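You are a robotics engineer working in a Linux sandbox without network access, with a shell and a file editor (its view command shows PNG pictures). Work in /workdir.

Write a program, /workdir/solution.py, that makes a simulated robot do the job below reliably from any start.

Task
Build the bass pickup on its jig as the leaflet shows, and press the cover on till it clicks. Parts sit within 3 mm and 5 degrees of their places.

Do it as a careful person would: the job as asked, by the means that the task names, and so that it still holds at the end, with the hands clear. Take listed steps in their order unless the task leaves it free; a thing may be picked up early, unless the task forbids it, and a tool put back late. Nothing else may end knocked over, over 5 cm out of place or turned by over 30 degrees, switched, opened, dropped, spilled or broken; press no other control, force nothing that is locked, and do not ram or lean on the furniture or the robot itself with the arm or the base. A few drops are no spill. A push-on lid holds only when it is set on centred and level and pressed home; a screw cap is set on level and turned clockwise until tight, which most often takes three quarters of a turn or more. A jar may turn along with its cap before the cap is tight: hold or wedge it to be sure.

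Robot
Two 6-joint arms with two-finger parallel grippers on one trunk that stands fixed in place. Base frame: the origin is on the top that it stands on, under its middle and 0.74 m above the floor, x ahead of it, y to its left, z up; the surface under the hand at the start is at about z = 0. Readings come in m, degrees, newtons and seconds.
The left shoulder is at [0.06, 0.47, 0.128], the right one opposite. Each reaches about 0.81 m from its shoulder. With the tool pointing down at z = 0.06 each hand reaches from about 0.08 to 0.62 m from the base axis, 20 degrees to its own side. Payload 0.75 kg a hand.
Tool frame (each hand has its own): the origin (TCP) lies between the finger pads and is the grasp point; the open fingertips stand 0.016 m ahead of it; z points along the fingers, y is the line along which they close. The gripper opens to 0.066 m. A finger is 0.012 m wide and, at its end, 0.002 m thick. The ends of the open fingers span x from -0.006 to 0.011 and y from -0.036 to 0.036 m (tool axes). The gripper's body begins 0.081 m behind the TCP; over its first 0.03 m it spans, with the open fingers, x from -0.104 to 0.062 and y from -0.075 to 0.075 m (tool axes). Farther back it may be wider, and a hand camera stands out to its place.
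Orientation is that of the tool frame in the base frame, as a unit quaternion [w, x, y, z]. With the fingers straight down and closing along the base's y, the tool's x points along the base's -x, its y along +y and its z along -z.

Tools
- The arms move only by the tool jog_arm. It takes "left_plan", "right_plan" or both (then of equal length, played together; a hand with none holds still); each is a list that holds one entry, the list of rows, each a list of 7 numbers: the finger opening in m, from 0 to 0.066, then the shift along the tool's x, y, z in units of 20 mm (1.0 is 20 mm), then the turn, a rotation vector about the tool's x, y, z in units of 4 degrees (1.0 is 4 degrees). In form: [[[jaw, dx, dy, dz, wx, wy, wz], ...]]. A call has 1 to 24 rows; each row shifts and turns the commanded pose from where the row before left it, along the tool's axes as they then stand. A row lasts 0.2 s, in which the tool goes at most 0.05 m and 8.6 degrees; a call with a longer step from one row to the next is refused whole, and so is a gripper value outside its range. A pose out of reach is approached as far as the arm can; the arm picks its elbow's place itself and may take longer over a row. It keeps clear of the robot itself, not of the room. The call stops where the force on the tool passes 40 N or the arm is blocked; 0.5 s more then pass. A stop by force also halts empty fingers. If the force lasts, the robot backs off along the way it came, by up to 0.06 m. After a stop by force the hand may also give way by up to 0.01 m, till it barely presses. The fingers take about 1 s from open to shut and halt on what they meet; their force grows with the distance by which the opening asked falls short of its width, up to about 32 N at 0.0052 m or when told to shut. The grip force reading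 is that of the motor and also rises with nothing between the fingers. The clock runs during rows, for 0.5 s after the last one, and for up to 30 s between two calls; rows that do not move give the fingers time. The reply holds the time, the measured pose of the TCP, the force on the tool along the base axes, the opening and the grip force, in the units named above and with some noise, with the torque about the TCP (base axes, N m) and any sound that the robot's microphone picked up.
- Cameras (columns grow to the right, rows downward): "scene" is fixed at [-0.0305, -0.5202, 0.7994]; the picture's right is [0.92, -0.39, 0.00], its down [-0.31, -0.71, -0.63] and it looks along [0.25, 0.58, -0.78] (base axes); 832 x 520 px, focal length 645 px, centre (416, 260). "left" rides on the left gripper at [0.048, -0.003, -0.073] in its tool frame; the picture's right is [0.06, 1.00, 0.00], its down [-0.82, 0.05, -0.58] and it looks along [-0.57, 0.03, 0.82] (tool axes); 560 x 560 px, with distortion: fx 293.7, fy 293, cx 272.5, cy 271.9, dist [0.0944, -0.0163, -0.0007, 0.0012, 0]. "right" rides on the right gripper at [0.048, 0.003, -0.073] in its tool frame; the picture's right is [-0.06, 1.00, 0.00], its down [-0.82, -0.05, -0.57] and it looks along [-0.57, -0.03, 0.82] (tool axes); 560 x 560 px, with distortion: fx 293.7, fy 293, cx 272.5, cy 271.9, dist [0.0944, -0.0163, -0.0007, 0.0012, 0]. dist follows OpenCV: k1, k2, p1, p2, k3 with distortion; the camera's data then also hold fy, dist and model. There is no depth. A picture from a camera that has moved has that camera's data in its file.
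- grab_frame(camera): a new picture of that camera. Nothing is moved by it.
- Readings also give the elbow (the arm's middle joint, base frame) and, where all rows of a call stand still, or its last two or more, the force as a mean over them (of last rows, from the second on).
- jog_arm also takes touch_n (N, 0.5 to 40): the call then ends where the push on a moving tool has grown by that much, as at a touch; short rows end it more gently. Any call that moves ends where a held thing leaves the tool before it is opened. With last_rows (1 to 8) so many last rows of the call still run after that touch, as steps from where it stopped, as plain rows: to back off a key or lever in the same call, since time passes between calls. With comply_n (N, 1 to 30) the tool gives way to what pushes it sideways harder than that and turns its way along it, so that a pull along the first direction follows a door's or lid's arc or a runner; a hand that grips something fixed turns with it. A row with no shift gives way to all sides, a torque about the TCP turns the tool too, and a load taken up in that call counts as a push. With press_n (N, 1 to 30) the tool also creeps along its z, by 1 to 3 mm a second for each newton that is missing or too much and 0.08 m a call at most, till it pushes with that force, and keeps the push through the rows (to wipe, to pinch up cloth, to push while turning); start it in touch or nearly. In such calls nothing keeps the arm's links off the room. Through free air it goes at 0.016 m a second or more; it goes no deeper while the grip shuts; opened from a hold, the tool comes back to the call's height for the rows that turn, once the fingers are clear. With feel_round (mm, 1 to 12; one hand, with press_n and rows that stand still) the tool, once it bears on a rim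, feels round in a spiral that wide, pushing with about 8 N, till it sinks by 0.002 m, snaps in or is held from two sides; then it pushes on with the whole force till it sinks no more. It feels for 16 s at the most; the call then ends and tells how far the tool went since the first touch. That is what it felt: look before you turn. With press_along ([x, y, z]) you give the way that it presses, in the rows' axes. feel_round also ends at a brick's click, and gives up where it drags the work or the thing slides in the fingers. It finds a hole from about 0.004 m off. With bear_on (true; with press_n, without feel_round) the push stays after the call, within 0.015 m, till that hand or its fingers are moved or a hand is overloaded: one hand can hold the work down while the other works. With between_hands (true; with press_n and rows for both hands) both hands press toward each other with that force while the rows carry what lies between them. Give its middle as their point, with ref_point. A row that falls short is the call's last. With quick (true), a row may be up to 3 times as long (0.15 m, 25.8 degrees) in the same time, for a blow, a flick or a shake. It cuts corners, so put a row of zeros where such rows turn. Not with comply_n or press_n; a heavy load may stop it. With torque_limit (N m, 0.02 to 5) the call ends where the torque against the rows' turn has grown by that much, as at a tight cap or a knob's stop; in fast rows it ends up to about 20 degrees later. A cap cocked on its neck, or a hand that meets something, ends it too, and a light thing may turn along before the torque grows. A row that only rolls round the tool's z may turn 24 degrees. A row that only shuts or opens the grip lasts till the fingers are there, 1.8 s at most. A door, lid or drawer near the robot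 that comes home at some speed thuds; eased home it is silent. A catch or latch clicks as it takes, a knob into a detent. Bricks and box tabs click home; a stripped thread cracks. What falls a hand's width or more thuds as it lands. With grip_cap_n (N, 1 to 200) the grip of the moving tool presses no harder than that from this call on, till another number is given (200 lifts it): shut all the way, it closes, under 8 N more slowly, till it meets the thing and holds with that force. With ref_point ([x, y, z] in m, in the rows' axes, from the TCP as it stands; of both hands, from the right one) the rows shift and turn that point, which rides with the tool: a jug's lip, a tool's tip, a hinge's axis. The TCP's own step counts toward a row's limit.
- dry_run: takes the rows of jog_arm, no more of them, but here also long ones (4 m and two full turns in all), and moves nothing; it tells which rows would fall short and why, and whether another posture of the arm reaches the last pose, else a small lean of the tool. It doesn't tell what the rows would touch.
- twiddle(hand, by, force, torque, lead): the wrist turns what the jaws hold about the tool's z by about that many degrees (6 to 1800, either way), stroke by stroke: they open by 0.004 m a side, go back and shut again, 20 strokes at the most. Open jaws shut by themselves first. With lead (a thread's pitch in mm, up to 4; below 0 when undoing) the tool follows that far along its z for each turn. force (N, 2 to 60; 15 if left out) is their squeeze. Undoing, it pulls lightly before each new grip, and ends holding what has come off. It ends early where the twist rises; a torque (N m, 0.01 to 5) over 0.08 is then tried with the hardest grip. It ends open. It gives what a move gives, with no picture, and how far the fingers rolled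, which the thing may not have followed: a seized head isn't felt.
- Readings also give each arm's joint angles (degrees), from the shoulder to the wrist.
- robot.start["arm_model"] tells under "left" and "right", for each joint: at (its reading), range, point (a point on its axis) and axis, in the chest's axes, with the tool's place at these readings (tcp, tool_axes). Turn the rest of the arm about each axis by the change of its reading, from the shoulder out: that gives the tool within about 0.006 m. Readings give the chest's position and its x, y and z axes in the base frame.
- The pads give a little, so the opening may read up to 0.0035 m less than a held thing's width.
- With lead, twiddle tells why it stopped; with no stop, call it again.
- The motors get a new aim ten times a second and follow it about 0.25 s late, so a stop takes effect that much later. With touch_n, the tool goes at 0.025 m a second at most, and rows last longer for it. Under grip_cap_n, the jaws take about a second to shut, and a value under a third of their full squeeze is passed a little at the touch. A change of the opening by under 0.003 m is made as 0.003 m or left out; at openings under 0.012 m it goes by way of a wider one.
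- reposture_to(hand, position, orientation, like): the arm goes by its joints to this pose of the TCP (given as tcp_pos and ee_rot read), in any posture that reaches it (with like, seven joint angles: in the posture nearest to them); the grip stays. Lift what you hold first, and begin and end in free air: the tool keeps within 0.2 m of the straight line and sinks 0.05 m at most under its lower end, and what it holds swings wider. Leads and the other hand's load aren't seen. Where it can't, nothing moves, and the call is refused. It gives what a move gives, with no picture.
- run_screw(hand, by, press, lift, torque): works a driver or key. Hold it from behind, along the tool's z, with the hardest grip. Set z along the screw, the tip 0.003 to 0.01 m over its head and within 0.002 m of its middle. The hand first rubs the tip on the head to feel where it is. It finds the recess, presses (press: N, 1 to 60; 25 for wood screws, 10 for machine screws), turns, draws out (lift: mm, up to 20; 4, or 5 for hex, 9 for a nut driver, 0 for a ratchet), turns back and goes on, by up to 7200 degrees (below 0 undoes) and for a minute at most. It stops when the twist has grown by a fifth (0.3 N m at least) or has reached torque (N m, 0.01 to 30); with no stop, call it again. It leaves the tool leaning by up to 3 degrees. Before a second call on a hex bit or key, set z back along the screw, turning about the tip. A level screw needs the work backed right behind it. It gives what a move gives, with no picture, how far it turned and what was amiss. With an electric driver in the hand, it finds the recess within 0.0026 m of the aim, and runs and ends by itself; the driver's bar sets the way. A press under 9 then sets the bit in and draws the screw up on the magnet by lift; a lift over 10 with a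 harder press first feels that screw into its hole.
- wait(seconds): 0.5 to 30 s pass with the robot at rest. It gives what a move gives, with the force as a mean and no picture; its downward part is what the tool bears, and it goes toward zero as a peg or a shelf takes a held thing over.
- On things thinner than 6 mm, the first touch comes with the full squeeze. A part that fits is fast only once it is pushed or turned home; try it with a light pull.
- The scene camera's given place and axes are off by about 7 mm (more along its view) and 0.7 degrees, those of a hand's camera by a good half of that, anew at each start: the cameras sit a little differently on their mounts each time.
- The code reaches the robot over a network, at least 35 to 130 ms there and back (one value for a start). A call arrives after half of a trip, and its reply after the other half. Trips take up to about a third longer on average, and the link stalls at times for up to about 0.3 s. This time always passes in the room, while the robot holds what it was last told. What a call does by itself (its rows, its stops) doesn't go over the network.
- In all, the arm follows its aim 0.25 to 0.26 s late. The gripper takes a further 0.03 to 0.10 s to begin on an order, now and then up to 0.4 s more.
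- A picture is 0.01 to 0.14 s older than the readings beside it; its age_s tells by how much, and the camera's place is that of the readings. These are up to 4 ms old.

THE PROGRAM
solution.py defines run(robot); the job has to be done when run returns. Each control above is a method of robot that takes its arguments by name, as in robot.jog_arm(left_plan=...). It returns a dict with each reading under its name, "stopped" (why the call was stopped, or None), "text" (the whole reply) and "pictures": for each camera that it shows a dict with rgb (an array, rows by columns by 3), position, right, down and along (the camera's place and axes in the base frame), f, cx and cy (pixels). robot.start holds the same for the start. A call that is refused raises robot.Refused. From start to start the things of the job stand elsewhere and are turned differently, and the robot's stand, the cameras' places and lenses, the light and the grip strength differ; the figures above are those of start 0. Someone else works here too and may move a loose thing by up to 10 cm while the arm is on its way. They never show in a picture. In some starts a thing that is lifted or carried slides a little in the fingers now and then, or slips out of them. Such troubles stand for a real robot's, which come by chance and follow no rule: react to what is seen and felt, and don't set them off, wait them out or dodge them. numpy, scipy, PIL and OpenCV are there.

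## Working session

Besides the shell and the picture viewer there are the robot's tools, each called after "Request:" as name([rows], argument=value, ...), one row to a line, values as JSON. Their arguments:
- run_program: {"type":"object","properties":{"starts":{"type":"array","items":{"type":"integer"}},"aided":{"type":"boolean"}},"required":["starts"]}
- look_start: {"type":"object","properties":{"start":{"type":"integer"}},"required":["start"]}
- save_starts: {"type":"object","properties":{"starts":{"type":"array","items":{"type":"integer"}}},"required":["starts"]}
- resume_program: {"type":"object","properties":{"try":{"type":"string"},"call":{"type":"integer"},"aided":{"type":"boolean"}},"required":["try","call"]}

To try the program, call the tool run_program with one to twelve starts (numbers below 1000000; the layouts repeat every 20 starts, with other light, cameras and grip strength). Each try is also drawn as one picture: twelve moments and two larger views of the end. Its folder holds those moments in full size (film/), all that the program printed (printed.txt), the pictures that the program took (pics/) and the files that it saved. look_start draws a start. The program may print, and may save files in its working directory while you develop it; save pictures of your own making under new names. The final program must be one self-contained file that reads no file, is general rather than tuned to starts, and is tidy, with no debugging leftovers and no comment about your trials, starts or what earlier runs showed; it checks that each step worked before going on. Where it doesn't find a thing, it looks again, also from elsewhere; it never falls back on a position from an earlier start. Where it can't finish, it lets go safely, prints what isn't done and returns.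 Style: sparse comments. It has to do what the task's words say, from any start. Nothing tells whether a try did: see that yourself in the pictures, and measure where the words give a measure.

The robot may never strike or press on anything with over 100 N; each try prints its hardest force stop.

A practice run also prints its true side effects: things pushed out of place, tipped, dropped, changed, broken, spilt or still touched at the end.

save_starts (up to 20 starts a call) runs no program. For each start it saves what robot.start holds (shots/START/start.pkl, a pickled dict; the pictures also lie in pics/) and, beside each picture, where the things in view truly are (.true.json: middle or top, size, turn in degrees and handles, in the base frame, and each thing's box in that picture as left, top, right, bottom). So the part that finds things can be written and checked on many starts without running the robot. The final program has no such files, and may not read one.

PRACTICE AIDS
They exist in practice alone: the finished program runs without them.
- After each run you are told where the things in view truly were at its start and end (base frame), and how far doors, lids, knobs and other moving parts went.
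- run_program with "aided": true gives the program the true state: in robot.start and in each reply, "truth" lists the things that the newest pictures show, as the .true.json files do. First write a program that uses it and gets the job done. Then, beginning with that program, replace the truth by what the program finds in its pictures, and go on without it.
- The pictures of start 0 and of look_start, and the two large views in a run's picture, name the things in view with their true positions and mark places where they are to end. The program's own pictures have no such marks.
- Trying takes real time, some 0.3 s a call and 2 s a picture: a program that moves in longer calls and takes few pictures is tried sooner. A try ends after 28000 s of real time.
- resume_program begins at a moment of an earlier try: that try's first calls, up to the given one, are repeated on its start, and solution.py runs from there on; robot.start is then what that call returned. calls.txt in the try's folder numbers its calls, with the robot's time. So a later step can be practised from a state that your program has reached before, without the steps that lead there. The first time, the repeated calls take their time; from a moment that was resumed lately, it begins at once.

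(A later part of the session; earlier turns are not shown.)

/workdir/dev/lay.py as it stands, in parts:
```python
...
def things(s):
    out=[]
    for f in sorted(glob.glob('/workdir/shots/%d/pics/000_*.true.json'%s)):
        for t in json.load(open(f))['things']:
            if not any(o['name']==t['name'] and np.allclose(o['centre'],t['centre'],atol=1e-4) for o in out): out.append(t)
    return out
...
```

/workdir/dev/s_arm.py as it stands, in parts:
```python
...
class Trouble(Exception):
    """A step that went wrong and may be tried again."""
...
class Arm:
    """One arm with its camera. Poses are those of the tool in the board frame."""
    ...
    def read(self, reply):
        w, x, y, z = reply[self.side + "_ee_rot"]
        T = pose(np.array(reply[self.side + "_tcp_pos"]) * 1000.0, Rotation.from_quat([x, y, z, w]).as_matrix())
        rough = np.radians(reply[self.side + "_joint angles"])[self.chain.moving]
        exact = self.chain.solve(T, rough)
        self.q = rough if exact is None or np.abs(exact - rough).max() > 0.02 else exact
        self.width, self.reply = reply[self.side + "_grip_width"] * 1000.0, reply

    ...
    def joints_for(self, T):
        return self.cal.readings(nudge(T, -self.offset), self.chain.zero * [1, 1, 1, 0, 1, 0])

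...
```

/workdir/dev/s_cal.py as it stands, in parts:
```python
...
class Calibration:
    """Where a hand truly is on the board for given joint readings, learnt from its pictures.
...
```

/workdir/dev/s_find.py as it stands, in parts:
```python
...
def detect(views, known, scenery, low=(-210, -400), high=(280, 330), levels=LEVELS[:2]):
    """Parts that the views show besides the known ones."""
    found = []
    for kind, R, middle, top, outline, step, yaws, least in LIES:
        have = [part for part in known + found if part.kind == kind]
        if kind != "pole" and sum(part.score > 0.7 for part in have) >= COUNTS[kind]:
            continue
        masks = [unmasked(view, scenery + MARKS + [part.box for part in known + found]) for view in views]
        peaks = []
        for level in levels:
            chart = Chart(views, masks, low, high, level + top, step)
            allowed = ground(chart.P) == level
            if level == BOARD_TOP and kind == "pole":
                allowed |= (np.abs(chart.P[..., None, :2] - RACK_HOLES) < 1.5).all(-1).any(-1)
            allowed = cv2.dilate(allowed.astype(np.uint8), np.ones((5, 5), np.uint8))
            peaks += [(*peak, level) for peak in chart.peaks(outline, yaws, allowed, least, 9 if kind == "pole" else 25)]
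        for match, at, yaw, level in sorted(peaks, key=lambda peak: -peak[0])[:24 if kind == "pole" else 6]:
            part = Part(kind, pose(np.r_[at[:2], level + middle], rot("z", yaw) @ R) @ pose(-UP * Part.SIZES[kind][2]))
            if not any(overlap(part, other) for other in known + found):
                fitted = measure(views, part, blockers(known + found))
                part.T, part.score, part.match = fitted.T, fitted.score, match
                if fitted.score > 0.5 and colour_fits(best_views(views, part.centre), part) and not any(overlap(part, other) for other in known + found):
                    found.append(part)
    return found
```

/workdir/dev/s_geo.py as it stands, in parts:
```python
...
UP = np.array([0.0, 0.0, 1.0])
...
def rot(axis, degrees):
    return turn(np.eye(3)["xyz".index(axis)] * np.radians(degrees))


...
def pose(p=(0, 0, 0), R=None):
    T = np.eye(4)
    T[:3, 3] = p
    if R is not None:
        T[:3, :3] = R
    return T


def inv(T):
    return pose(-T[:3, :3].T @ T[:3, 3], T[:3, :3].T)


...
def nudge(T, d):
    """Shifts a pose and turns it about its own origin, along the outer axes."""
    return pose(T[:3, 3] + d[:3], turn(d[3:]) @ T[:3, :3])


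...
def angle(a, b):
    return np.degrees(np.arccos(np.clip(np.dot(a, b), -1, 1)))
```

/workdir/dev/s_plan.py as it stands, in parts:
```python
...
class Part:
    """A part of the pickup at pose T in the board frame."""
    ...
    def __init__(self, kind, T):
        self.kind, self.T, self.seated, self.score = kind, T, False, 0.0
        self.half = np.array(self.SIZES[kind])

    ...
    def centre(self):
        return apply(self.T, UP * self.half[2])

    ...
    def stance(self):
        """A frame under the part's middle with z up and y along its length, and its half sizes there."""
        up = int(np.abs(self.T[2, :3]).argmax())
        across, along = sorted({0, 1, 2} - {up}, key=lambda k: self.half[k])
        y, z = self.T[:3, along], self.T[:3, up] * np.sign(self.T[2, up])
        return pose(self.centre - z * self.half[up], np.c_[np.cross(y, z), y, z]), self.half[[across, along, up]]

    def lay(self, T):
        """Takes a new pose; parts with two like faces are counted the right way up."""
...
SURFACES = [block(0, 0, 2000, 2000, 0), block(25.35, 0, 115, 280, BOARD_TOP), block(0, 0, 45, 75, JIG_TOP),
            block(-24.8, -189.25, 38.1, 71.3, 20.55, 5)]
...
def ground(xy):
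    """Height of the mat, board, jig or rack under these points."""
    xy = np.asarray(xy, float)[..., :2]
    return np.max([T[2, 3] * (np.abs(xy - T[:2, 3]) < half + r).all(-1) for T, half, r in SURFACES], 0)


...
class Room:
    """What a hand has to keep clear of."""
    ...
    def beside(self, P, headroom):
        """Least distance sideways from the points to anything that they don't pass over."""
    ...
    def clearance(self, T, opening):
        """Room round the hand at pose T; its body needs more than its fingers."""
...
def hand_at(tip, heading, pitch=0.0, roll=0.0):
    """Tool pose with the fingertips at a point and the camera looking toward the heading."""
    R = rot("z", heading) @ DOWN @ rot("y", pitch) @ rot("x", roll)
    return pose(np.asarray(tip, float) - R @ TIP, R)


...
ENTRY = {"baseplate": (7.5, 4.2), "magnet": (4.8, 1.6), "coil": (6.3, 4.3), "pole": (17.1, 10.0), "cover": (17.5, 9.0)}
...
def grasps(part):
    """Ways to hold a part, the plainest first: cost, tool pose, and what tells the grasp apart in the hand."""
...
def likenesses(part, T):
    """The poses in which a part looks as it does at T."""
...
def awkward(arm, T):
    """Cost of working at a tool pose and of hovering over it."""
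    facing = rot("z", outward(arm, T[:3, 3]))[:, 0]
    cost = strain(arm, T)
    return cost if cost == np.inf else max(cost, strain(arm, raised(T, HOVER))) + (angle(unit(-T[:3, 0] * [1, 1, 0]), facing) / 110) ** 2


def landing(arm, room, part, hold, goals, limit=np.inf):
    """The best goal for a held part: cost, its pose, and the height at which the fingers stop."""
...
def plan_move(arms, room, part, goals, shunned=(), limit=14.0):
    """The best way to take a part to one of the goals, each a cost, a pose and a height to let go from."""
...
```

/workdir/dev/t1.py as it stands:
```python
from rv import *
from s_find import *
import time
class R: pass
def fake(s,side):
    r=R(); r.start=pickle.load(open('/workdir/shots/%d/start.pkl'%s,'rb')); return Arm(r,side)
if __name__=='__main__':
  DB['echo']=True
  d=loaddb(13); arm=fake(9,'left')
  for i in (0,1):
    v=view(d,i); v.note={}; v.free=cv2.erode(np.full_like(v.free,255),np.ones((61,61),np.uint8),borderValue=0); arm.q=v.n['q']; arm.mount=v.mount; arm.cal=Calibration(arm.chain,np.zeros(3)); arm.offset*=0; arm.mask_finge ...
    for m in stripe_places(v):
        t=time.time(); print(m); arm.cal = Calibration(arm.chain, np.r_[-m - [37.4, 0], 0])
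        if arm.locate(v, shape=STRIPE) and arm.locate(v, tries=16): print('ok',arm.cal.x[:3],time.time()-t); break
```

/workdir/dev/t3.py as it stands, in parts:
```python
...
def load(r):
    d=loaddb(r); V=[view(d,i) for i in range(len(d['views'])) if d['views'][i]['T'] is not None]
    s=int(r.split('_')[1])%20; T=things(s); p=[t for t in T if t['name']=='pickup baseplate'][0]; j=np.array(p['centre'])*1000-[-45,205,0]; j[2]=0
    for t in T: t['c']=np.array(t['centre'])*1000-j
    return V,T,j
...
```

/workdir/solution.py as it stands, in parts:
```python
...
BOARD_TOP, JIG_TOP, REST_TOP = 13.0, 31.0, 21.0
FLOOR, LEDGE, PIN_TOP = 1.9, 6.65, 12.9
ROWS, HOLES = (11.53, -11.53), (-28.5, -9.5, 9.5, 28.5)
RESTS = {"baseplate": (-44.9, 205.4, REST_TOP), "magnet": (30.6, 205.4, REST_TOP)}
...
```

View /workdir/start0/pics/000_scene.png

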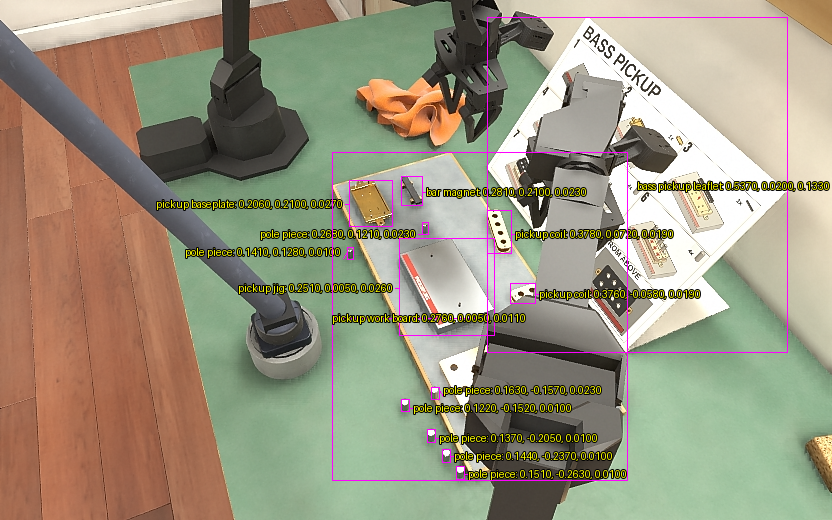

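```bash
cd /workdir; ls runs; cat runs/011_start*/dbg.txt | cut -c1-170 | sed -n 1,140p
```

```text
002_start0
003_start0
004_start0
005_start0
006_start0
007_start0
008_start0
009_start0
010_start0
011_start0
012_start9
013_start9
014_start9
015_start22
015_start23
015_start24
015_start25
015_start26
015_start27
015_start30
015_start33
015_start34
015_start36
   0.0 left fingers 0.98 [-4.64 -2.32  3.51  0.04 -0.08 -0.16]
   3.7 right fingers 0.97 [-0.47 -1.55  1.78 -0.05  0.06  0.5 ]
  12.1   look left v0 0.80 719 [-2.7  -7.37  0.67 -0.64 -1.66 -2.13]
  15.6   look left v1 0.77 824 [-1.31  1.98  0.18 -0.25  0.    0.07]
  19.9   look left v2 0.71 467 [-1.32 -0.57 -1.11 -0.41 -0.36 -0.11]
  22.8   look left v3 0.73 338 [ 0.55  0.94  0.15 -0.03  0.04  0.12]
  25.6   look left v4 0.76 818 [-0.61  0.18 -0.89  0.15  0.06  0.06]
  25.6   see PLATE 0.83 352 [-0.05  0.81  0.74  0.05 -0.05  0.02]
  26.7    settle [ 1.28 -0.77  0.18] [-0.32 -0.12 -0.02]
  28.1    settle [-0.18 -0.68  1.37] [-0.41 -0.25  0.04]
  29.1    settle [-0.37 -0.54 -0.33] [-0.01  0.    0.2 ]
  30.4 width 44.00
  33.0   look left v5 0.80 742 [-0.1   0.31 -0.17  0.09 -0.05  0.02]
  33.0   see PLATE 0.82 311 [ 0.8   0.78  0.64 -0.32  0.   -0.12]
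  36.6   look left v6 0.80 429 [ 0.84  0.16 -0.41 -0.03 -0.03 -0.12]
  36.6   see PLATE 0.80 314 [ 0.04  0.06  0.11  0.23 -0.12  0.02]
  36.6   see JIG_PINS 0.00 0 [0. 0. 0. 0. 0. 0.]
  37.9    settle [-1.19 -0.97 -1.11] [ 0.11 -0.04 -0.12]
  38.6    settle [-1.19 -0.87 -1.11] [ 0.11 -0.04 -0.12]
  39.4    settle [-1.07 -0.9  -0.8 ] [ 0.02 -0.12 -0.12]
  40.2    settle [-1.08 -0.23 -0.71] [ 0.27 -0.04 -0.12]
  42.7 push [ 0.49 -0.92  8.66 -0.68 -0.52  0.09] [0.1, 1.4, 12.1]
  43.7 push [ 0.53 -1.07  8.63 -0.92 -0.28  0.01] [0.2, -2.1, 13.8]
  44.5 push [ 0.55 -1.1   8.64 -1.   -0.36  0.01] [0.8, -1.6, 12.7]
  45.3 push [ 0.57 -1.13  8.65 -1.08 -0.44  0.  ] [1.7, -3.4, 12.6]
  46.0 push [ 0.6  -1.13  8.57 -1.41 -0.6  -0.  ] [2.4, -5.0, 11.4]
  46.8 push [ 0.39  1.23  5.39 -1.41 -0.6  -0.02] [3.1, -6.1, 3.4]
  48.0 push [ 0.11  1.2   4.1  -1.17 -0.67 -0.02] [0.3, 0.3, 1.1]
  48.7 push [ 0.41  1.14  3.7  -1.01 -0.67 -0.02] [0.9, 1.5, 0.6]
  49.5 push [ 0.38  0.92  2.48 -0.76 -0.59 -0.02] [0.3, 4.1, 0.9]
  49.5   look left v7 0.79 399 [ 0.29  0.22 -0.45 -0.03  0.14 -0.02]
  49.5   see PLATE 0.81 313 [ 0.02  0.11  0.07  1.71 -0.03  0.  ]
  49.5 in hand [0.16 1.2  2.24]
  50.8 open [-3.44  3.04  0.22  0.21  0.23  0.15] [-2.4, 5.0, -0.1]
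  53.4   look left v8 0.81 615 [-0.18 -0.01  0.09 -0.04 -0.02 -0.06]
  53.4   see PLATE 0.81 343 [-0.04  1.03  1.92  0.1   0.47 -0.06]
  56.5   look left v9 0.69 793 [ 1.78  0.77 -0.18 -0.01  0.2   0.05]
  56.5   see MAGNET 0.82 106 [-0.03  0.22  0.03  0.01 -0.01 -0.32]
  57.6    settle [0.26 0.52 0.98] [-0.12 -0.01 -0.05]
  58.9    settle [0.61 0.72 1.31] [-0.12 -0.05  0.  ]
  59.9    settle [-0.7   1.26 -1.01] [0.28 0.2  0.16]
  60.9    settle [-0.71  0.27 -0.93] [ 0.28  0.36 -0.16]
  61.7    settle [ 0.46 -0.12  0.3 ] [0.12 0.03 0.16]
  63.0 width 9.80
  65.6   look left v10 0.65 266 [ 1.53  0.74 -0.01  0.07  0.07  0.12]
  65.6   see MAGNET 0.99 71 [-0.35  1.21  1.52  0.44 -0.12  0.14]
  68.7   look left v11 0.83 237 [ 0.11 -0.35 -0.13 -0.02 -0.01 -0.09]
  68.7   see MAGNET 0.96 71 [ 0.03 -0.11 -0.61 -0.7   0.37 -0.19]
  68.7   see PLATE 0.82 209 [ 0.06  0.1  -0.44  0.13 -0.1  -0.04]
  69.8    settle [-0.49 -1.48  0.43] [ 0.12 -0.15  0.16]
  70.5    settle [-0.72 -1.36  0.62] [-0.2   0.01  0.  ]
  71.3    settle [-1.03 -0.27  0.31] [0.05 0.09 0.  ]
  72.1    settle [-1.03 -0.17  0.31] [0.05 0.09 0.  ]
  74.6 push [ 0.93 -0.55  1.79 -0.53 -0.25  0.14] [1.5, -1.9, 11.6]
  75.4 push [ 0.96 -0.57  1.8  -0.61 -0.33 -0.02] [0.9, -0.3, 7.4]
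  76.2 push [ 0.88 -0.54  1.81 -0.46 -0.49  0.22] [2.4, -3.4, 8.8]
  77.5 push [-0.58  0.85  0.81 -0.62 -0.33  0.29] [4.5, -6.7, 2.5]
  78.7 push [-0.78  0.85  0.79 -0.29 -0.17 -0.02] [-2.0, 5.0, 1.2]
  78.7   look left v12 0.83 219 [ 0.35 -0.12 -0.31 -0.12  0.01  0.02]
  78.7   see MAGNET 0.89 71 [-0.05 -0.15  0.18 -2.6   0.63 -0.41]
  78.7 in hand [-0.58  0.89  0.71]
  80.5 open [-0.18  1.03  0.65 -0.4  -0.29  0.07] [-0.7, 0.9, -0.3]
  83.2   look left v13 0.81 611 [ 0.05 -0.22  0.35  0.07 -0.1  -0.07]
  83.2   see MAGNET 0.92 99 [-0.68  1.21  0.62  0.5  -0.15  0.13]
  85.5   look left v14 0.73 499 [ 0.37  0.31 -0.59 -0.19  0.01 -0.07]
  85.5   see COIL 0.98 232 [ 0.58  0.3  -0.21 -0.14  0.11 -0.02]
  86.7    settle [-0.98 -0.81  0.13] [0.08 0.26 0.08]
  88.2    settle [ 0.45 -0.63  0.67] [ 0.03 -0.09  0.03]
  89.4 width 20.50
  92.3   look left v15 0.57 225 [ 0.52  0.6  -0.64 -0.11 -0.02 -0.09]
  92.3   see COIL 0.91 201 [-1.1   0.21 -0.15 -0.11  0.6  -0.  ]
  94.7   look left v16 0.81 286 [-0.11 -0.3   0.01 -0.02  0.05 -0.01]
  94.7   see COIL 0.69 201 [ 0.11  0.07  0.19  0.19 -0.44  0.  ]
  94.7   see PLATE 0.82 118 [ 0.27  0.11 -0.13 -0.05  0.02  0.05]
  95.8    settle [-0.09 -0.63 -1.3 ] [-0.09  0.02  0.21]
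  97.4 push [ 0.   -0.07  1.05 -0.06 -0.01  0.25] [0.3, -0.8, 0.7]
  97.4   look left v17 0.77 261 [ 0.2  -0.36  0.19  0.01 -0.   -0.13]
  97.4   see COIL 0.69 201 [ 0.14 -0.03 -0.07 -0.04 -0.62  0.07]
  97.4 in hand [ 0.48 -0.16  1.16]
  98.7 open [ 0.33  0.08  0.42 -0.03 -0.06  0.12] [0.8, 1.7, 1.0]
 101.5   look left v18 0.79 615 [-0.03 -0.26  0.04  0.09  0.08 -0.08]
 101.5   see COIL 0.72 232 [ 0.12 -0.35  0.17 -0.16  0.22 -0.01]
 104.2   look left v19 0.76 687 [ 0.97  0.22  0.25 -0.05  0.12 -0.02]
 104.2   see POLE 0.64 40 [ 1.01  1.14 -0.06 -0.01  0.04 -0.  ]
 105.8    settle [0.63 0.97 0.28] [-0.3  -0.12  0.25]
 107.2    settle [ 1.05 -0.5   1.44] [-0.16 -0.16  0.22]
 108.4    settle [ 0.97 -0.53  1.03] [-0.31 -0.17 -0.19]
 109.1    settle [-0.12  0.9  -0.82] [ 0.34  0.17 -0.19]
 110.3 width 7.90
 112.7   look left v20 0.75 206 [ 0.41  0.27 -0.04 -0.07  0.05  0.03]
 112.7   see POLE 0.98 9 [ 0.18  0.03  0.06 -0.1   0.03  0.  ]
 115.9   look left v21 0.79 253 [-0.06 -0.35  0.53  0.01  0.1  -0.03]
 115.9   see POLE 0.96 9 [ 0.05  0.1  -0.25  0.23  0.04 -0.  ]
 115.9   see COIL 0.66 125 [ 0.02 -0.05  0.05 -0.01 -0.01 -0.03]
 117.3    settle [1.21 0.29 2.93] [-0.4  -0.32  0.14]
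 118.0    settle [0.25 0.13 1.99] [-0.32 -0.08 -0.02]
 118.8    settle [0.   0.52 2.07] [ 0.01  0.09 -0.01]
 119.6    settle [ 0.2  -0.01  0.06] [-0.15  0.09 -0.02]
 122.3 push [-0.68 -0.3   8.8  -0.49  0.07 -0.18] [0.6, -1.5, 2.0]
 122.3   look left v22 0.78 229 [ 0.14 -0.15  0.5   0.03 -0.   -0.02]
 122.3   see POLE 0.99 9 [-0.01 -0.05  0.02  0.04 -0.06  0.  ]
 122.3 in hand [-0.43 -0.16  8.85]
 123.7 open [-0.38  0.02  8.54 -0.39 -0.11 -0.18] [-0.5, 1.7, 1.0]
 126.4   look left v23 0.77 548 [ 0.06 -0.29 -0.1   0.14  0.02 -0.11]
 126.4   see POLE 0.83 20 [-0.51  0.11 -0.49  0.17 -0.13 -0.  ]
 130.2   look left v24 0.61 588 [-0.76 -1.46 -1.69 -0.2   0.06 -0.04]
 130.2   see POLE 0.60 40 [-0.03  0.86 -0.05  0.    0.05 -0.  ]
 131.3    settle [ 0.86 -0.34  1.58] [-0.17  0.08  0.08]
 132.7    settle [ 0.84 -0.18  0.8 ] [-0.04  0.04  0.12]
 134.1 width 8.00
 136.8   look left v25 0.60 243 [-0.72 -0.21 -0.24  0.01  0.07 -0.03]
 136.8   see POLE 0.77 9 [-0.57  0.38 -0.47  0.03 -0.42 -0.  ]
 140.1   look left v26 0.82 276 [ 0.1  -0.18  0.27  0.01  0.07 -0.07]
 140.1   see POLE 0.95 9 [-0.02  0.04 -0.39  0.52  0.01 -0.01]
 140.1   see COIL 0.65 157 [-0.27  0.52 -0.04 -0.03 -0.01 -0.32]
 141.3    settle [ 1.33 -0.69  2.67] [-0.25 -0.08  0.4 ]
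 142.2    settle [ 0.94 -0.68  0.56] [-0.25 -0.09 -0.02]
 143.0    settle [ 0.75 -0.07 -0.54] [-0.25 -0.09 -0.1 ]
 143.9    settle [ 0.64 -0.03 -0.45] [-0.09 -0.09 -0.1 ]
 162.5    reply: [('the left tool went since the first touch', [0.0005, -0.0013, 0.0])]
 162.5 felt [ 0.34 -2.67  6.19 -1.53 -0.56  0.05] [-4.9, 11.1, 11.3]
 162.5 
 162.5   look left v27 0.81 233 [ 0.36 -0.05  0.27 -0.04  0.05 -0.08]
 162.5   see POLE 0.99 9 [-0.05 -0.1   0.03  0.08 -0.04  0.  ]
 162.5 in hand [ 0.58 -2.67  6.24]
 163.8 open [ 0.2  -3.97  6.41 -1.98 -0.5  -0.12] [-2.4, 4.9, 11.6]
 167.3   look left v28 0.78 594 [-0.1  -0.4  -0.07  0.14  0.08 -0.05]
 167.3   see POLE 0.81 20 [ 0.38 -1.32  0.13  0.7   0.17 -0.01]
```

```bash
cd /workdir/dev; python - <<'E'
from lay import things
for s in (2,4,5):
    for t in things(s):
        if t['name'] in ('pole piece','pickup coil','pickup cover') and t['tilt']>3: print(s,t)
print([t for t in things(0) if 'leaf' in t['name'] or 'cover' in t['name'] or 'base' in t['name']])
E
```

```text
2 {'name': 'pole piece', 'centre': [0.345, -0.286, 0.005], 'size': [0.01, 0.01, 0.02], 'yaw': -1.0, 'tilt': 90, 'foot_top_z': [-0.002, 0.011]}
4 {'name': 'pickup coil', 'centre': [0.413, 0.092, 0.011], 'size': [0.084, 0.022, 0.012], 'yaw': 92.0, 'tilt': 90, 'foot_top_z': [0.0, 0.022], 'box': [190, 213, 273, 234]}
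5 {'name': 'pickup cover', 'centre': [0.169, -0.344, 0.018], 'size': [0.093, 0.051, 0.019], 'yaw': -13.0, 'tilt': 15, 'foot_top_z': [0.0, 0.036]}
[{'name': 'pickup baseplate', 'centre': [0.206, 0.21, 0.027], 'size': [0.112, 0.045, 0.013], 'yaw': -90.0, 'tilt': 0, 'foot_top_z': [0.021, 0.034]}, {'name': 'pickup cover', 'centre': [0.345, -0.233, 0.023], 'size': [0.093, 0.051, 0.019], 'yaw': -2.0, 'tilt': 0, 'foot_top_z': [0.013, 0.032]}, {'name': 'bass pickup leaflet', 'centre': [0.537, 0.02, 0.133], 'size': [0.42, 0.193, 0.265], 'yaw': -89.0, 'tilt': 0, 'foot_top_z': [0.0, 0.265], 'box': [-29, 229, 422, 573]}]
```

```bash
cd /workdir/dev; python - <<'E'
s=open('s_find.py').read()
s=s.replace("""            allowed = ground(chart.P) == level
            if level == BOARD_TOP and kind == "pole":
                allowed |= (np.abs(chart.P[..., None, :2] - RACK_HOLES) < 1.5).all(-1).any(-1)
            allowed = cv2.dilate(allowed.astype(np.uint8), np.ones((5, 5), np.uint8))
""","""            allowed = (ground(chart.P) == level).astype(np.uint8)
            for hole in RACK_HOLES if level == BOARD_TOP and kind == "pole" else ():
                cv2.circle(allowed, np.round((hole - low) / step).astype(int)[::-1].tolist(), 2, 1, -1)
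            allowed = cv2.dilate(allowed, np.ones((5, 5), np.uint8))
""")
open('s_find.py','w').write(s)
s=open('s_plan.py').read()
s=s.replace("""    xy = np.asarray(xy, float)[..., :2]
    return np.max([T[2, 3] * (np.abs(xy - T[:2, 3]) < half + r).all(-1) for T, half, r in SURFACES], 0)""",
"""    x, y = xy[..., 0], xy[..., 1]
    return np.max([T[2, 3] * (abs(x - T[0, 3]) < half[0] + r) * (abs(y - T[1, 3]) < half[1] + r) for T, half, r in SURFACES], 0)""")
s=s.replace("self.kind, self.T, self.seated, self.score = kind, T, False, 0.0","self.kind, self.T, self.score = kind, T, 0.0")
open('s_plan.py','w').write(s)
E
cat > s_job.py <<'E'
from s_find import *
# ---- the job

COVER_FOOT = 1.5
SEATS = [("baseplate", 0, 0, 0), ("magnet", 0, 0, FLOOR)] + [("coil", x, 0, LEDGE) for x in ROWS[::-1]]
SEATS += [("pole", x, y, FLOOR) for x in ROWS for y in HOLES] + [("cover", 0, 0, COVER_FOOT)]
SEATS = [Part(kind, pose((x, y, JIG_TOP + z))) for kind, x, y, z in SEATS]
SURVEY = {"left": [(20, 20, 0), (-60, 80, 25), (100, 110, -15), (-50, 230, 0), (90, 260, -15)],
          "right": [(20, -20, 0), (100, -110, 15), (-70, -110, -25), (-70, -220, 0), (100, -240, 15), (-60, -320, 0), (70, -340, -15)]}
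SPOTS = [(x, y) for y in (135, -135) for x in (60, 100)] + [(95, -60), (95, 60), (95, 0), (10, 135), (90, -200), (90, 200)]
SCENERY = [((-55, -55, 0), (55, 55, 70)), ((-80, 365, 0), (165, 575, 40)), ((-80, -575, 0), (165, -365, 40))]


class Lost(Trouble):
    """A part is not where it was thought to be."""

    def __init__(self, part):
        super().__init__("the %s is not where it should be" % part.kind)
        self.part = part


def likeliest(part, T, like):
    """Of the poses in which the part looks as at T, the one turned least from another pose."""
    return max(likenesses(part, T), key=lambda other: np.trace(other[:3, :3].T @ like[:3, :3]))


def misfit(part, seat):
    """How far a part is from a seat: aside and above in mm, and turned in degrees."""
    d, R = part.centre - seat.centre, likeliest(part, part.T, seat.T)[:3, :3]
    return np.hypot(*d[:2]), d[2], max(angle(R[:, k], np.eye(3)[k]) for k in ((2,) if part.kind == "pole" else (1, 2)))


def sits(part, seat):
    aside, above, turned = misfit(part, seat)
    above = max(above - 3, min(above, 0)) if part.kind == "cover" else above
    return part.kind == seat.kind and aside < 2.2 and abs(above) < 1.5 and turned < (6 if part.kind == "pole" else 3)


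class Job:
    def __init__(self, robot):
        self.robot, self.arms = robot, [Arm(robot, side) for side in ("left", "right")]
        self.parts, self.leaflet, self.shunned = [], LEAFLET_PLACE, []
        self.held = self.hold = None

    def occupant(self, seat):
        return next((part for part in self.parts if part.kind == seat.kind and sits(part, seat)), None)

    def loose(self):
        return [part for part in self.parts if not any(sits(part, seat) for seat in SEATS if seat.kind == part.kind)]

    def room(self, but=None):
        return Room([part for part in self.parts if part not in (but, self.held)], self.leaflet, self.arms[0].cal.x[:2])

    # ---- planning

    def seat_goals(self, part, seat):
        return [(0.0, T, ENTRY[part.kind][1]) for T in likenesses(part, seat.T)]

    def spot_goals(self, part, upright):
        """Free places on the board where a part may be put down, upright or as it lies."""
        room, (F, half), goals = self.room(part), part.stance(), []
        lie = pose() if upright else inv(F) @ part.T
        ring = np.array([rot("z", a)[:, 0] * (half[1] + 22) * k for a in range(0, 360, 15) for k in (0.3, 0.65, 1)])
        free = [spot for spot in SPOTS if room.beside(ring + [*spot, BOARD_TOP + 2], 0) > 0 and np.linalg.norm(spot - part.centre[:2]) > 15]
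        for spot in sorted(free, key=lambda spot: np.linalg.norm(spot - part.centre[:2]))[:3]:
            for yaw in range(0, 360, 30):
                T = pose((*spot, BOARD_TOP), rot("z", yaw)) @ lie
                goals += [(0.0, T @ flip, 0.5) for flip in ([pose(), pose(UP * 20, rot("x", 180))] if part.kind == "pole" else [pose()])]
        return goals

    def choose(self, seat):
        """The next move toward filling a seat: the part, the plan, and the goals that it serves."""
        loose = sorted(self.loose(), key=lambda part: np.linalg.norm(part.centre))
        wanted = [part for part in loose if part.kind == seat.kind]
        near = [part for part in loose if any(0 < np.linalg.norm(part.centre - other.centre) < 75 for other in wanted)]
        for limit in (4.0, 14.0):
            for ways in ([(part, self.seat_goals(part, seat)) for part in wanted if part.upright],
                         [(part, self.spot_goals(part, True)) for part in wanted if part.upright or part.kind == "pole"],
                         [(part, self.spot_goals(part, False)) for part in wanted if not part.upright],
                         [(part, self.spot_goals(part, part.upright)) for part in near if limit > 4]):
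                best = None
                for part, goals in ways:
                    plan = plan_move(self.arms, self.room(part), part, goals, self.shunned, best[1].cost - 0.3 if best else limit)
                    best = (part, plan, goals) if plan else best
                if best:
                    return best
        raise Trouble("no %s can be taken" % seat.kind)
E
cat > t8.py <<'E'
from t1 import *
from lay import things
from s_job import *
KIND={'pickup cover':'cover','pickup baseplate':'baseplate','pickup coil':'coil','bar magnet':'magnet','pole piece':'pole'}
def fakejob(s):
    r=R(); r.start=pickle.load(open('/workdir/shots/%d/start.pkl'%s,'rb')); job=Job(r)
    T=things(s); p=[t for t in T if t['name']=='pickup baseplate'][0]; j=np.array(p['centre'])*1000-[-45,205,0]; j[2]=0
    for a in job.arms: a.cal=Calibration(a.chain,-j)
    for t in T:
        if 'centre' not in t: continue
        c=np.array(t['centre'])*1000-j
        if 'leaf' in t['name']: job.leaflet=nudge(LEAFLET_PLACE,np.r_[c[0]-286,c[1],0,0,0,np.radians(t['yaw']+90)])
        if t['name'] not in KIND: continue
        k=KIND[t['name']]; h=Part.SIZES[k][2]; Rm=rot('z',t['yaw']+90)
        if k in RESTS: P=Part(k,pose(RESTS[k]))
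        elif t['tilt']>80 and k=='pole':
            Rm=rot('z',90 if abs(c[1])<282 else 0)@rot('x',90); P=Part(k,pose(np.r_[c[:2],4.75],Rm)@pose(-UP*h)); P.lay(P.T)
        elif t['tilt']>80: P=Part(k,pose(np.r_[c[:2],10.9],Rm@rot('y',90))@pose(-UP*h))
        else:
            if t['tilt']>3: Rm=(rot('x',t['tilt']) if c[1]<-262 else rot('y',t['tilt'] if c[0]>0 else -t['tilt']))@Rm
            else: c[2]=h+(13 if c[2]-h>6 else 0)
            P=Part(k,pose(c,Rm)@pose(-UP*h))
        job.parts.append(P)
    return job,j
if __name__=='__main__':
  for s in map(int,sys.argv[1:]):
    job,j=fakejob(s); print('==',s,j[:2],len(job.parts))
    for n in range(25):
        seat=next((x for x in SEATS if not job.occupant(x)),None)
        if seat is None: break
        t=time.time()
        try: part,plan,goals=job.choose(seat)
        except Trouble as e: print('   FAIL',e,[p.centre for p in job.loose() if p.kind==seat.kind],'%.1fs'%(time.time()-t)); break
        T=part.T@inv(plan.hold); key=[k for c,G,k in grasps(part) if np.allclose(G,T,atol=1e-4)][0]
        c,g,stop=landing(plan.arm,job.room(part),part,plan.hold,goals)
        line='  %-5s %s%-12s %s cost %.1f key %s open %.0f -> %s stop %.1f %.1fs'%(part.kind[:5],' ' if part.upright else '_',np.round(part.centre[:2]).astype(int),plan.arm.side[0],plan.cost,key,plan.opening,np.round(g[:3,3]).astype(int),stop,time.time()-t)
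        if plan.cost>2.2 or s==0 or not part.upright or time.time()-t>2: print(line)
        part.lay(g)
        if part.kind=='coil' and not part.upright: part.T=pose(np.r_[part.centre[:2],13],part.stance()[0][:3,:3])
        for a in job.arms: a.parked=a is not plan.arm
E
timeout 550 python t8.py 0 2 4 9 13
```

```text
== 0 [251.   5.] 13
  basep  [-45 205]    l cost 0.1 key (0, 0, 0, 5.2, 270) open 57 -> [ 0  0 31] stop 0.0 1.3s
  magne  [ 31 205]    l cost 0.2 key (0, 0, 0, 3.6, 270) open 23 -> [ 0  0 33] stop 0.0 1.1s
  coil   [127  67]    l cost 0.3 key (0, 0, 0, 6.5, 90) open 34 -> [-12   0  38] stop 0.0 1.3s
  coil   [125 -63]    r cost 2.3 key (0, -4, 0, 3.7, 90) open 34 -> [12  0 38] stop 4.0 8.2s
  pole   [  26 -142]  r cost 0.3 key (0, 0, 0, 9.0, 0) open 22 -> [ 12 -28  33] stop 6.5 8.2s
  pole   [ -88 -162]  r cost 0.3 key (0, 0, 0, 9.0, 0) open 22 -> [ 12 -10  33] stop 6.5 10.2s
  pole   [ 17 116]    l cost 0.6 key (0, 0, 0, 9.0, 0) open 22 -> [12 10 33] stop 6.5 5.8s
  pole   [-110  123]  l cost 0.9 key (-9, 0, 0, 9.0, 0) open 22 -> [12 28 33] stop 7.0 4.5s
  pole   [-114 -210]  r cost 0.6 key (0, 0, 0, 9.0, 0) open 22 -> [-12 -28  33] stop 6.5 8.2s
  pole   [-107 -242]  r cost 0.4 key (0, 0, 0, 9.0, 0) open 22 -> [-12 -10  33] stop 6.5 4.4s
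  pole   [-129 -157]  r cost 1.1 key (-9, 0, 0, 9.0, 0) open 22 -> [-12  10  33] stop 7.0 4.2s
  pole   [-100 -268]  r cost 1.2 key (0, 0, 0, 9.0, 0) open 22 -> [-12  28  33] stop 6.5 3.3s
  cover  [  94 -238]  r cost 0.2 key (0, 0, 0, 9.0, 270) open 63 -> [ 0  0 32] stop 0.0 0.4s
== 2 [251.   5.] 13
  coil   [110 203]    l cost 2.1 key (0, 4, 0, 3.7, 270) open 34 -> [12  0 38] stop 4.0 4.6s
  pole   [  2 -96]    r cost 0.6 key (0, 0, 0, 9.0, 0) open 22 -> [ 12 -28  33] stop 6.5 7.2s
  pole   [-64 -88]    r cost 0.3 key (0, 0, 0, 9.0, 0) open 22 -> [ 12 -10  33] stop 6.5 4.5s
  pole   [  21 -146]  r cost 0.3 key (0, 0, 0, 9.0, 0) open 22 -> [12 10 33] stop 6.5 4.1s
  pole   [ -86 -123]  r cost 0.3 key (0, 0, 0, 9.0, 0) open 22 -> [12 28 33] stop 6.5 3.3s
  pole   [  24 -268]  r cost 0.3 key (0, 0, 0, 9.0, 0) open 22 -> [-12 -28  33] stop 6.5 3.1s
  pole   [-124  124]  l cost 1.4 key (-9, 0, 0, 9.0, 0) open 22 -> [-12 -10  33] stop 7.0 2.6s
  pole   [-140 -147]  r cost 2.0 key (-18, 0, 0, 9.0, 0) open 22 -> [-12  10  33] stop 7.5 2.7s
  pole  _[  94 -291]  r cost 1.2 key (-9, 0, 0, 7.5, 270) open 22 -> [100   9  18] stop 0.0 2.4s
  pole  _[95  0]      r cost 0.0 key (0, 0, 0, 9.0, 270) open 22 -> [100 -51  18] stop 0.0 3.1s
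  pole  _[ 95 -60]    r cost 0.0 key (0, 0, 0, 9.0, 270) open 22 -> [100   9  18] stop 0.0 2.1s
  pole  _[95  0]      r cost 0.0 key (0, 0, 0, 9.0, 270) open 22 -> [100 -51  18] stop 0.0 2.6s
  pole  _[ 95 -60]    r cost 0.0 key (0, 0, 0, 9.0, 270) open 22 -> [100   9  18] stop 0.0 3.7s
  pole  _[95  0]      r cost 0.0 key (0, 0, 0, 9.0, 270) open 22 -> [100 -51  18] stop 0.0 2.4s
  pole  _[ 95 -60]    r cost 0.0 key (0, 0, 0, 9.0, 270) open 22 -> [100   9  18] stop 0.0 1.7s
  pole  _[95  0]      r cost 0.0 key (0, 0, 0, 9.0, 270) open 22 -> [100 -51  18] stop 0.0 3.0s
  pole  _[ 95 -60]    r cost 0.0 key (0, 0, 0, 9.0, 270) open 22 -> [100   9  18] stop 0.0 1.8s
  pole  _[95  0]      r cost 0.0 key (0, 0, 0, 9.0, 270) open 22 -> [100 -51  18] stop 0.0 3.2s
  pole  _[ 95 -60]    r cost 0.0 key (0, 0, 0, 9.0, 270) open 22 -> [100   9  18] stop 0.0 1.6s
  pole  _[95  0]      r cost 0.0 key (0, 0, 0, 9.0, 270) open 22 -> [100 -51  18] stop 0.0 2.0s
  pole  _[ 95 -60]    r cost 0.0 key (0, 0, 0, 9.0, 270) open 22 -> [100   9  18] stop 0.0 1.7s
  pole  _[95  0]      r cost 0.0 key (0, 0, 0, 9.0, 270) open 22 -> [100 -51  18] stop 0.0 2.9s
== 4 [251.   5.] 13
  coil  _[162  87]    l cost 1.3 key (-7, -4, 0, 6.5, 90) open 24 -> [105 138  24] stop 0.0 13.0s
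  coil   [232 263]    l cost 5.5 key (0, 12, 0, 3.7, 90) open 34 -> [12  0 38] stop 3.5 19.1s
  pole   [-72 -56]    r cost 0.6 key (0, 0, 0, 9.0, 0) open 22 -> [ 12 -28  33] stop 6.5 6.3s
  pole   [ -74 -121]  r cost 0.3 key (0, 0, 0, 9.0, 0) open 22 -> [ 12 -10  33] stop 6.5 4.9s
  pole   [-23 121]    l cost 0.6 key (0, 0, 0, 9.0, 0) open 22 -> [12 10 33] stop 6.5 4.5s
  pole   [  33 -182]  r cost 0.6 key (0, 0, 0, 9.0, 0) open 22 -> [12 28 33] stop 6.5 5.2s
  pole   [  -3 -207]  r cost 0.3 key (0, 0, 0, 9.0, 0) open 22 -> [-12 -28  33] stop 6.5 5.7s
  pole   [-126 -156]  r cost 1.1 key (-9, 0, 0, 9.0, 0) open 22 -> [-12 -10  33] stop 7.0 5.2s
  pole   [-130 -133]  r cost 1.6 key (-9, 0, 0, 9.0, 0) open 22 -> [-12  10  33] stop 7.0 4.3s
   FAIL no pole can be taken [array([ -96., -249.,   10.])] 8.4s
== 9 [151. -45.] 13
  basep  [-45 205]    l cost 4.3 key (-14, 8, 0, 2.8, 270) open 57 -> [ 0  0 31] stop 4.0 8.0s
  magne  [ 31 205]    l cost 3.9 key (-14, 8, 0, 2.8, 270) open 23 -> [ 0  0 33] stop 1.5 5.2s
  coil   [ 60 116]    r cost 3.2 key (0, -8, 0, 6.5, 90) open 34 -> [-12   0  38] stop 0.0 9.1s
  coil   [131  -3]    r cost 1.9 key (0, -4, 0, 3.7, 270) open 34 -> [12  0 38] stop 4.0 4.7s
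  pole   [  32 -210]  r cost 0.7 key (0, 0, 0, 9.0, 0) open 22 -> [ 12 -28  33] stop 6.5 7.2s
  pole   [ -32 -106]  r cost 1.3 key (-9, 0, 0, 9.0, 0) open 22 -> [ 12 -10  33] stop 7.0 3.9s
  pole   [  -9 -279]  r cost 1.4 key (9, 0, 0, 9.0, 0) open 22 -> [12 10 33] stop 7.0 3.5s
  pole   [ -68 -131]  r cost 2.9 key (18, 0, 0, 9.0, 0) open 22 -> [12 28 33] stop 7.5 3.4s
  pole   [-106 -199]  r cost 4.6 key (27, 0, 0, 9.0, 0) open 22 -> [-12 -28  33] stop 8.0 12.4s
   FAIL no pole can be taken [array([-146., -150.,   10.]), array([-100.  , -130.  ,    4.75]), array([-136., -192.,   10.])] 14.2s
== 13 [151.   5.] 12
  basep  [-45 205]    l cost 2.7 key (-14, 4, 0, 5.2, 270) open 57 -> [ 0  0 31] stop 3.0 3.1s
  magne  [ 31 205]    l cost 2.7 key (0, 8, 0, 3.6, 270) open 23 -> [ 0  0 33] stop 1.5 2.9s
  coil   [130  -6]    l cost 2.9 key (-14, 8, 0, 6.5, 90) open 34 -> [-12   0  38] stop 0.0 7.2s
  coil   [134 245]    l cost 3.0 key (0, 8, 0, 3.7, 90) open 34 -> [12  0 38] stop 4.0 11.0s
  pole   [ 27 -98]    r cost 1.3 key (-9, 0, 0, 9.0, 0) open 22 -> [ 12 -28  33] stop 7.0 5.8s
  pole   [ -10 -108]  r cost 1.2 key (-9, 0, 0, 9.0, 0) open 22 -> [ 12 -10  33] stop 7.0 8.2s
  pole   [   2 -265]  r cost 1.3 key (-9, 0, 0, 9.0, 0) open 22 -> [12 10 33] stop 7.0 7.4s
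  pole   [  11 -302]  r cost 1.7 key (9, 0, 0, 9.0, 0) open 22 -> [12 28 33] stop 7.0 6.7s
  pole   [-70 -63]    r cost 3.4 key (-27, 0, 0, 9.0, 0) open 22 -> [-12 -28  33] stop 8.0 7.4s
  pole   [ -78 -182]  r cost 3.3 key (18, 0, 0, 9.0, 0) open 22 -> [-12 -10  33] stop 7.5 4.4s
  pole   [ -77 -118]  r cost 3.8 key (-33, 0, 0, 9.0, 0) open 22 -> [ 100 -135   13] stop 0.0 2.9s
   FAIL no pole can be taken [] 0.2s
```

```bash
cd /workdir/dev; cat > t9.py <<'E'
from t8 import *
job,j=fakejob(9)
for c in ((-146,-150),(-136,-192),(-100,-130)):
  part=min(job.parts,key=lambda p:np.linalg.norm(p.centre[:2]-c)); room=job.room(part); arm=job.arms[1]
  print(part.centre+j)
  rows=[]
  for heading in range(0,360,15):
    for pitch in (-55,-48,-42,-36,-30,-20,-10,0,10,20,30,36,42,48,55):
      for roll in (0,):
        F,h=part.stance()
        if not part.upright and heading not in (90,270): continue
        T=F@hand_at((0,0,2*h[2]-7),heading,pitch,roll); a=awkward(arm,T)
        if a<20:
            q=np.degrees(arm.joints_for(T)); rows.append((abs(pitch),heading,pitch,round(a,1),round(room.clearance(T,18),1),np.round(q)))
  for r in sorted(rows,key=lambda r:r[0])[:14]: print('  ',r[1:])
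print(np.degrees(arm.chain.range))
E
python t9.py
```

```text
[   5. -195.   10.]
   (150, -36, np.float64(0.5), np.float64(-55.1), array([  75.,    1.,  141.,   50.,   50., -127.]))
   (165, -36, np.float64(1.3), np.float64(-45.9), array([  76.,    6.,  134.,   43.,   58., -132.]))
   (315, 36, np.float64(1.5), np.float64(-29.7), array([ 75.,  -3., 148.,  60.,  41.,  57.]))
   (330, 36, np.float64(1.1), np.float64(-22.3), array([ 74.,   2., 141.,  50.,  50.,  52.]))
   (345, 36, np.float64(0.8), np.float64(-16.6), array([ 75.,   7., 134.,  43.,  57.,  46.]))
   (0, 42, np.float64(0.6), np.float64(-97.0), array([ 74.,  15., 126.,  39.,  69.,  36.]))
   (120, -42, np.float64(2.0), np.float64(-54.3), array([  76.,   -7.,  156.,   82.,   35., -130.]))
   (135, -42, np.float64(0.3), np.float64(-48.6), array([  72.,   -1.,  149.,   67.,   45., -132.]))
   (150, -42, np.float64(0.3), np.float64(-40.6), array([  71.,    4.,  142.,   56.,   54., -135.]))
   (165, -42, np.float64(0.5), np.float64(-30.9), array([  72.,    9.,  134.,   47.,   61., -139.]))
   (180, -42, np.float64(0.9), np.float64(-39.4), array([  75.,   13.,  127.,   39.,   69., -143.]))
   (300, 42, np.float64(2.8), np.float64(-56.5), array([ 74.,  -6., 156.,  83.,  36.,  46.]))
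   (315, 42, np.float64(1.5), np.float64(-91.6), array([ 70.,  -0., 149.,  68.,  45.,  45.]))
   (330, 42, np.float64(1.1), np.float64(-97.1), array([ 70.,   5., 142.,  56.,  54.,  43.]))
[  15. -237.   10.]
   (30, -30, np.float64(0.4), np.float64(-60.4), array([  75.,   -8.,  149.,   44.,   46., -119.]))
   (45, -30, np.float64(0.7), np.float64(-52.5), array([  75.,   -4.,  144.,   38.,   53., -128.]))
   (195, 30, np.float64(1.9), np.float64(-31.7), array([ 75., -13., 155.,  49.,  39.,  69.]))
   (210, 30, np.float64(1.2), np.float64(-22.9), array([ 73.,  -7., 149.,  44.,  46.,  59.]))
   (225, 30, np.float64(0.9), np.float64(-17.9), array([ 74.,  -3., 143.,  38.,  53.,  51.]))
   (240, 30, np.float64(1.4), np.float64(-20.4), array([ 76.,   2., 138.,  32.,  59.,  43.]))
   (15, -36, np.float64(0.8), np.float64(-52.4), array([  71.,  -11.,  156.,   58.,   42., -123.]))
   (30, -36, np.float64(0.4), np.float64(-46.6), array([  70.,   -6.,  150.,   50.,   50., -130.]))
   (45, -36, np.float64(0.5), np.float64(-37.9), array([  71.,   -1.,  143.,   43.,   57., -136.]))
   (60, -36, np.float64(0.7), np.float64(-42.3), array([  73.,    4.,  137.,   36.,   63., -141.]))
   (195, 36, np.float64(2.1), np.float64(-21.9), array([ 69., -10., 156.,  59.,  42.,  55.]))
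   (210, 36, np.float64(1.2), np.float64(-13.3), array([ 68.,  -5., 150.,  50.,  50.,  48.]))
   (225, 36, np.float64(0.9), np.float64(-7.8), array([ 69.,   1., 143.,  43.,  56.,  43.]))
   (240, 36, np.float64(0.6), np.float64(-10.4), array([ 72.,   5., 137.,  36.,  62.,  38.]))
[  51.   -175.      4.75]
   (90, 30, np.float64(0.7), np.float64(-99.0), array([ 71.,  11., 128.,  34.,  57.,  48.]))
   (270, -30, np.float64(0.7), np.float64(-99.0), array([  72.,   10.,  128.,   34.,   57., -131.]))
   (90, 36, np.float64(0.7), np.float64(-99.1), array([ 68.,  13., 127.,  38.,  61.,  42.]))
   (270, -36, np.float64(0.7), np.float64(-99.0), array([  69.,   12.,  127.,   39.,   61., -137.]))
   (90, 42, np.float64(0.7), np.float64(-102.0), array([ 65.,  17., 126.,  42.,  65.,  37.]))
   (270, -42, np.float64(0.7), np.float64(-99.0), array([  66.,   16.,  126.,   42.,   65., -142.]))
   (90, 48, np.float64(0.7), np.float64(-102.0), array([ 62.,  20., 124.,  45.,  70.,  33.]))
   (270, -48, np.float64(0.7), np.float64(-99.0), array([  63.,   19.,  125.,   45.,   70., -146.]))
   (90, 55, np.float64(0.7), np.float64(-102.0), array([ 60.,  25., 123.,  47.,  75.,  29.]))
   (270, -55, np.float64(0.7), np.float64(-102.0), array([  61.,   23.,  123.,   48.,   75., -150.]))
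[[-175.  175.]
 [-104.   70.]
 [   2.  178.]
 [-175.  175.]
 [-105.  126.]
 [-175.  175.]]
```

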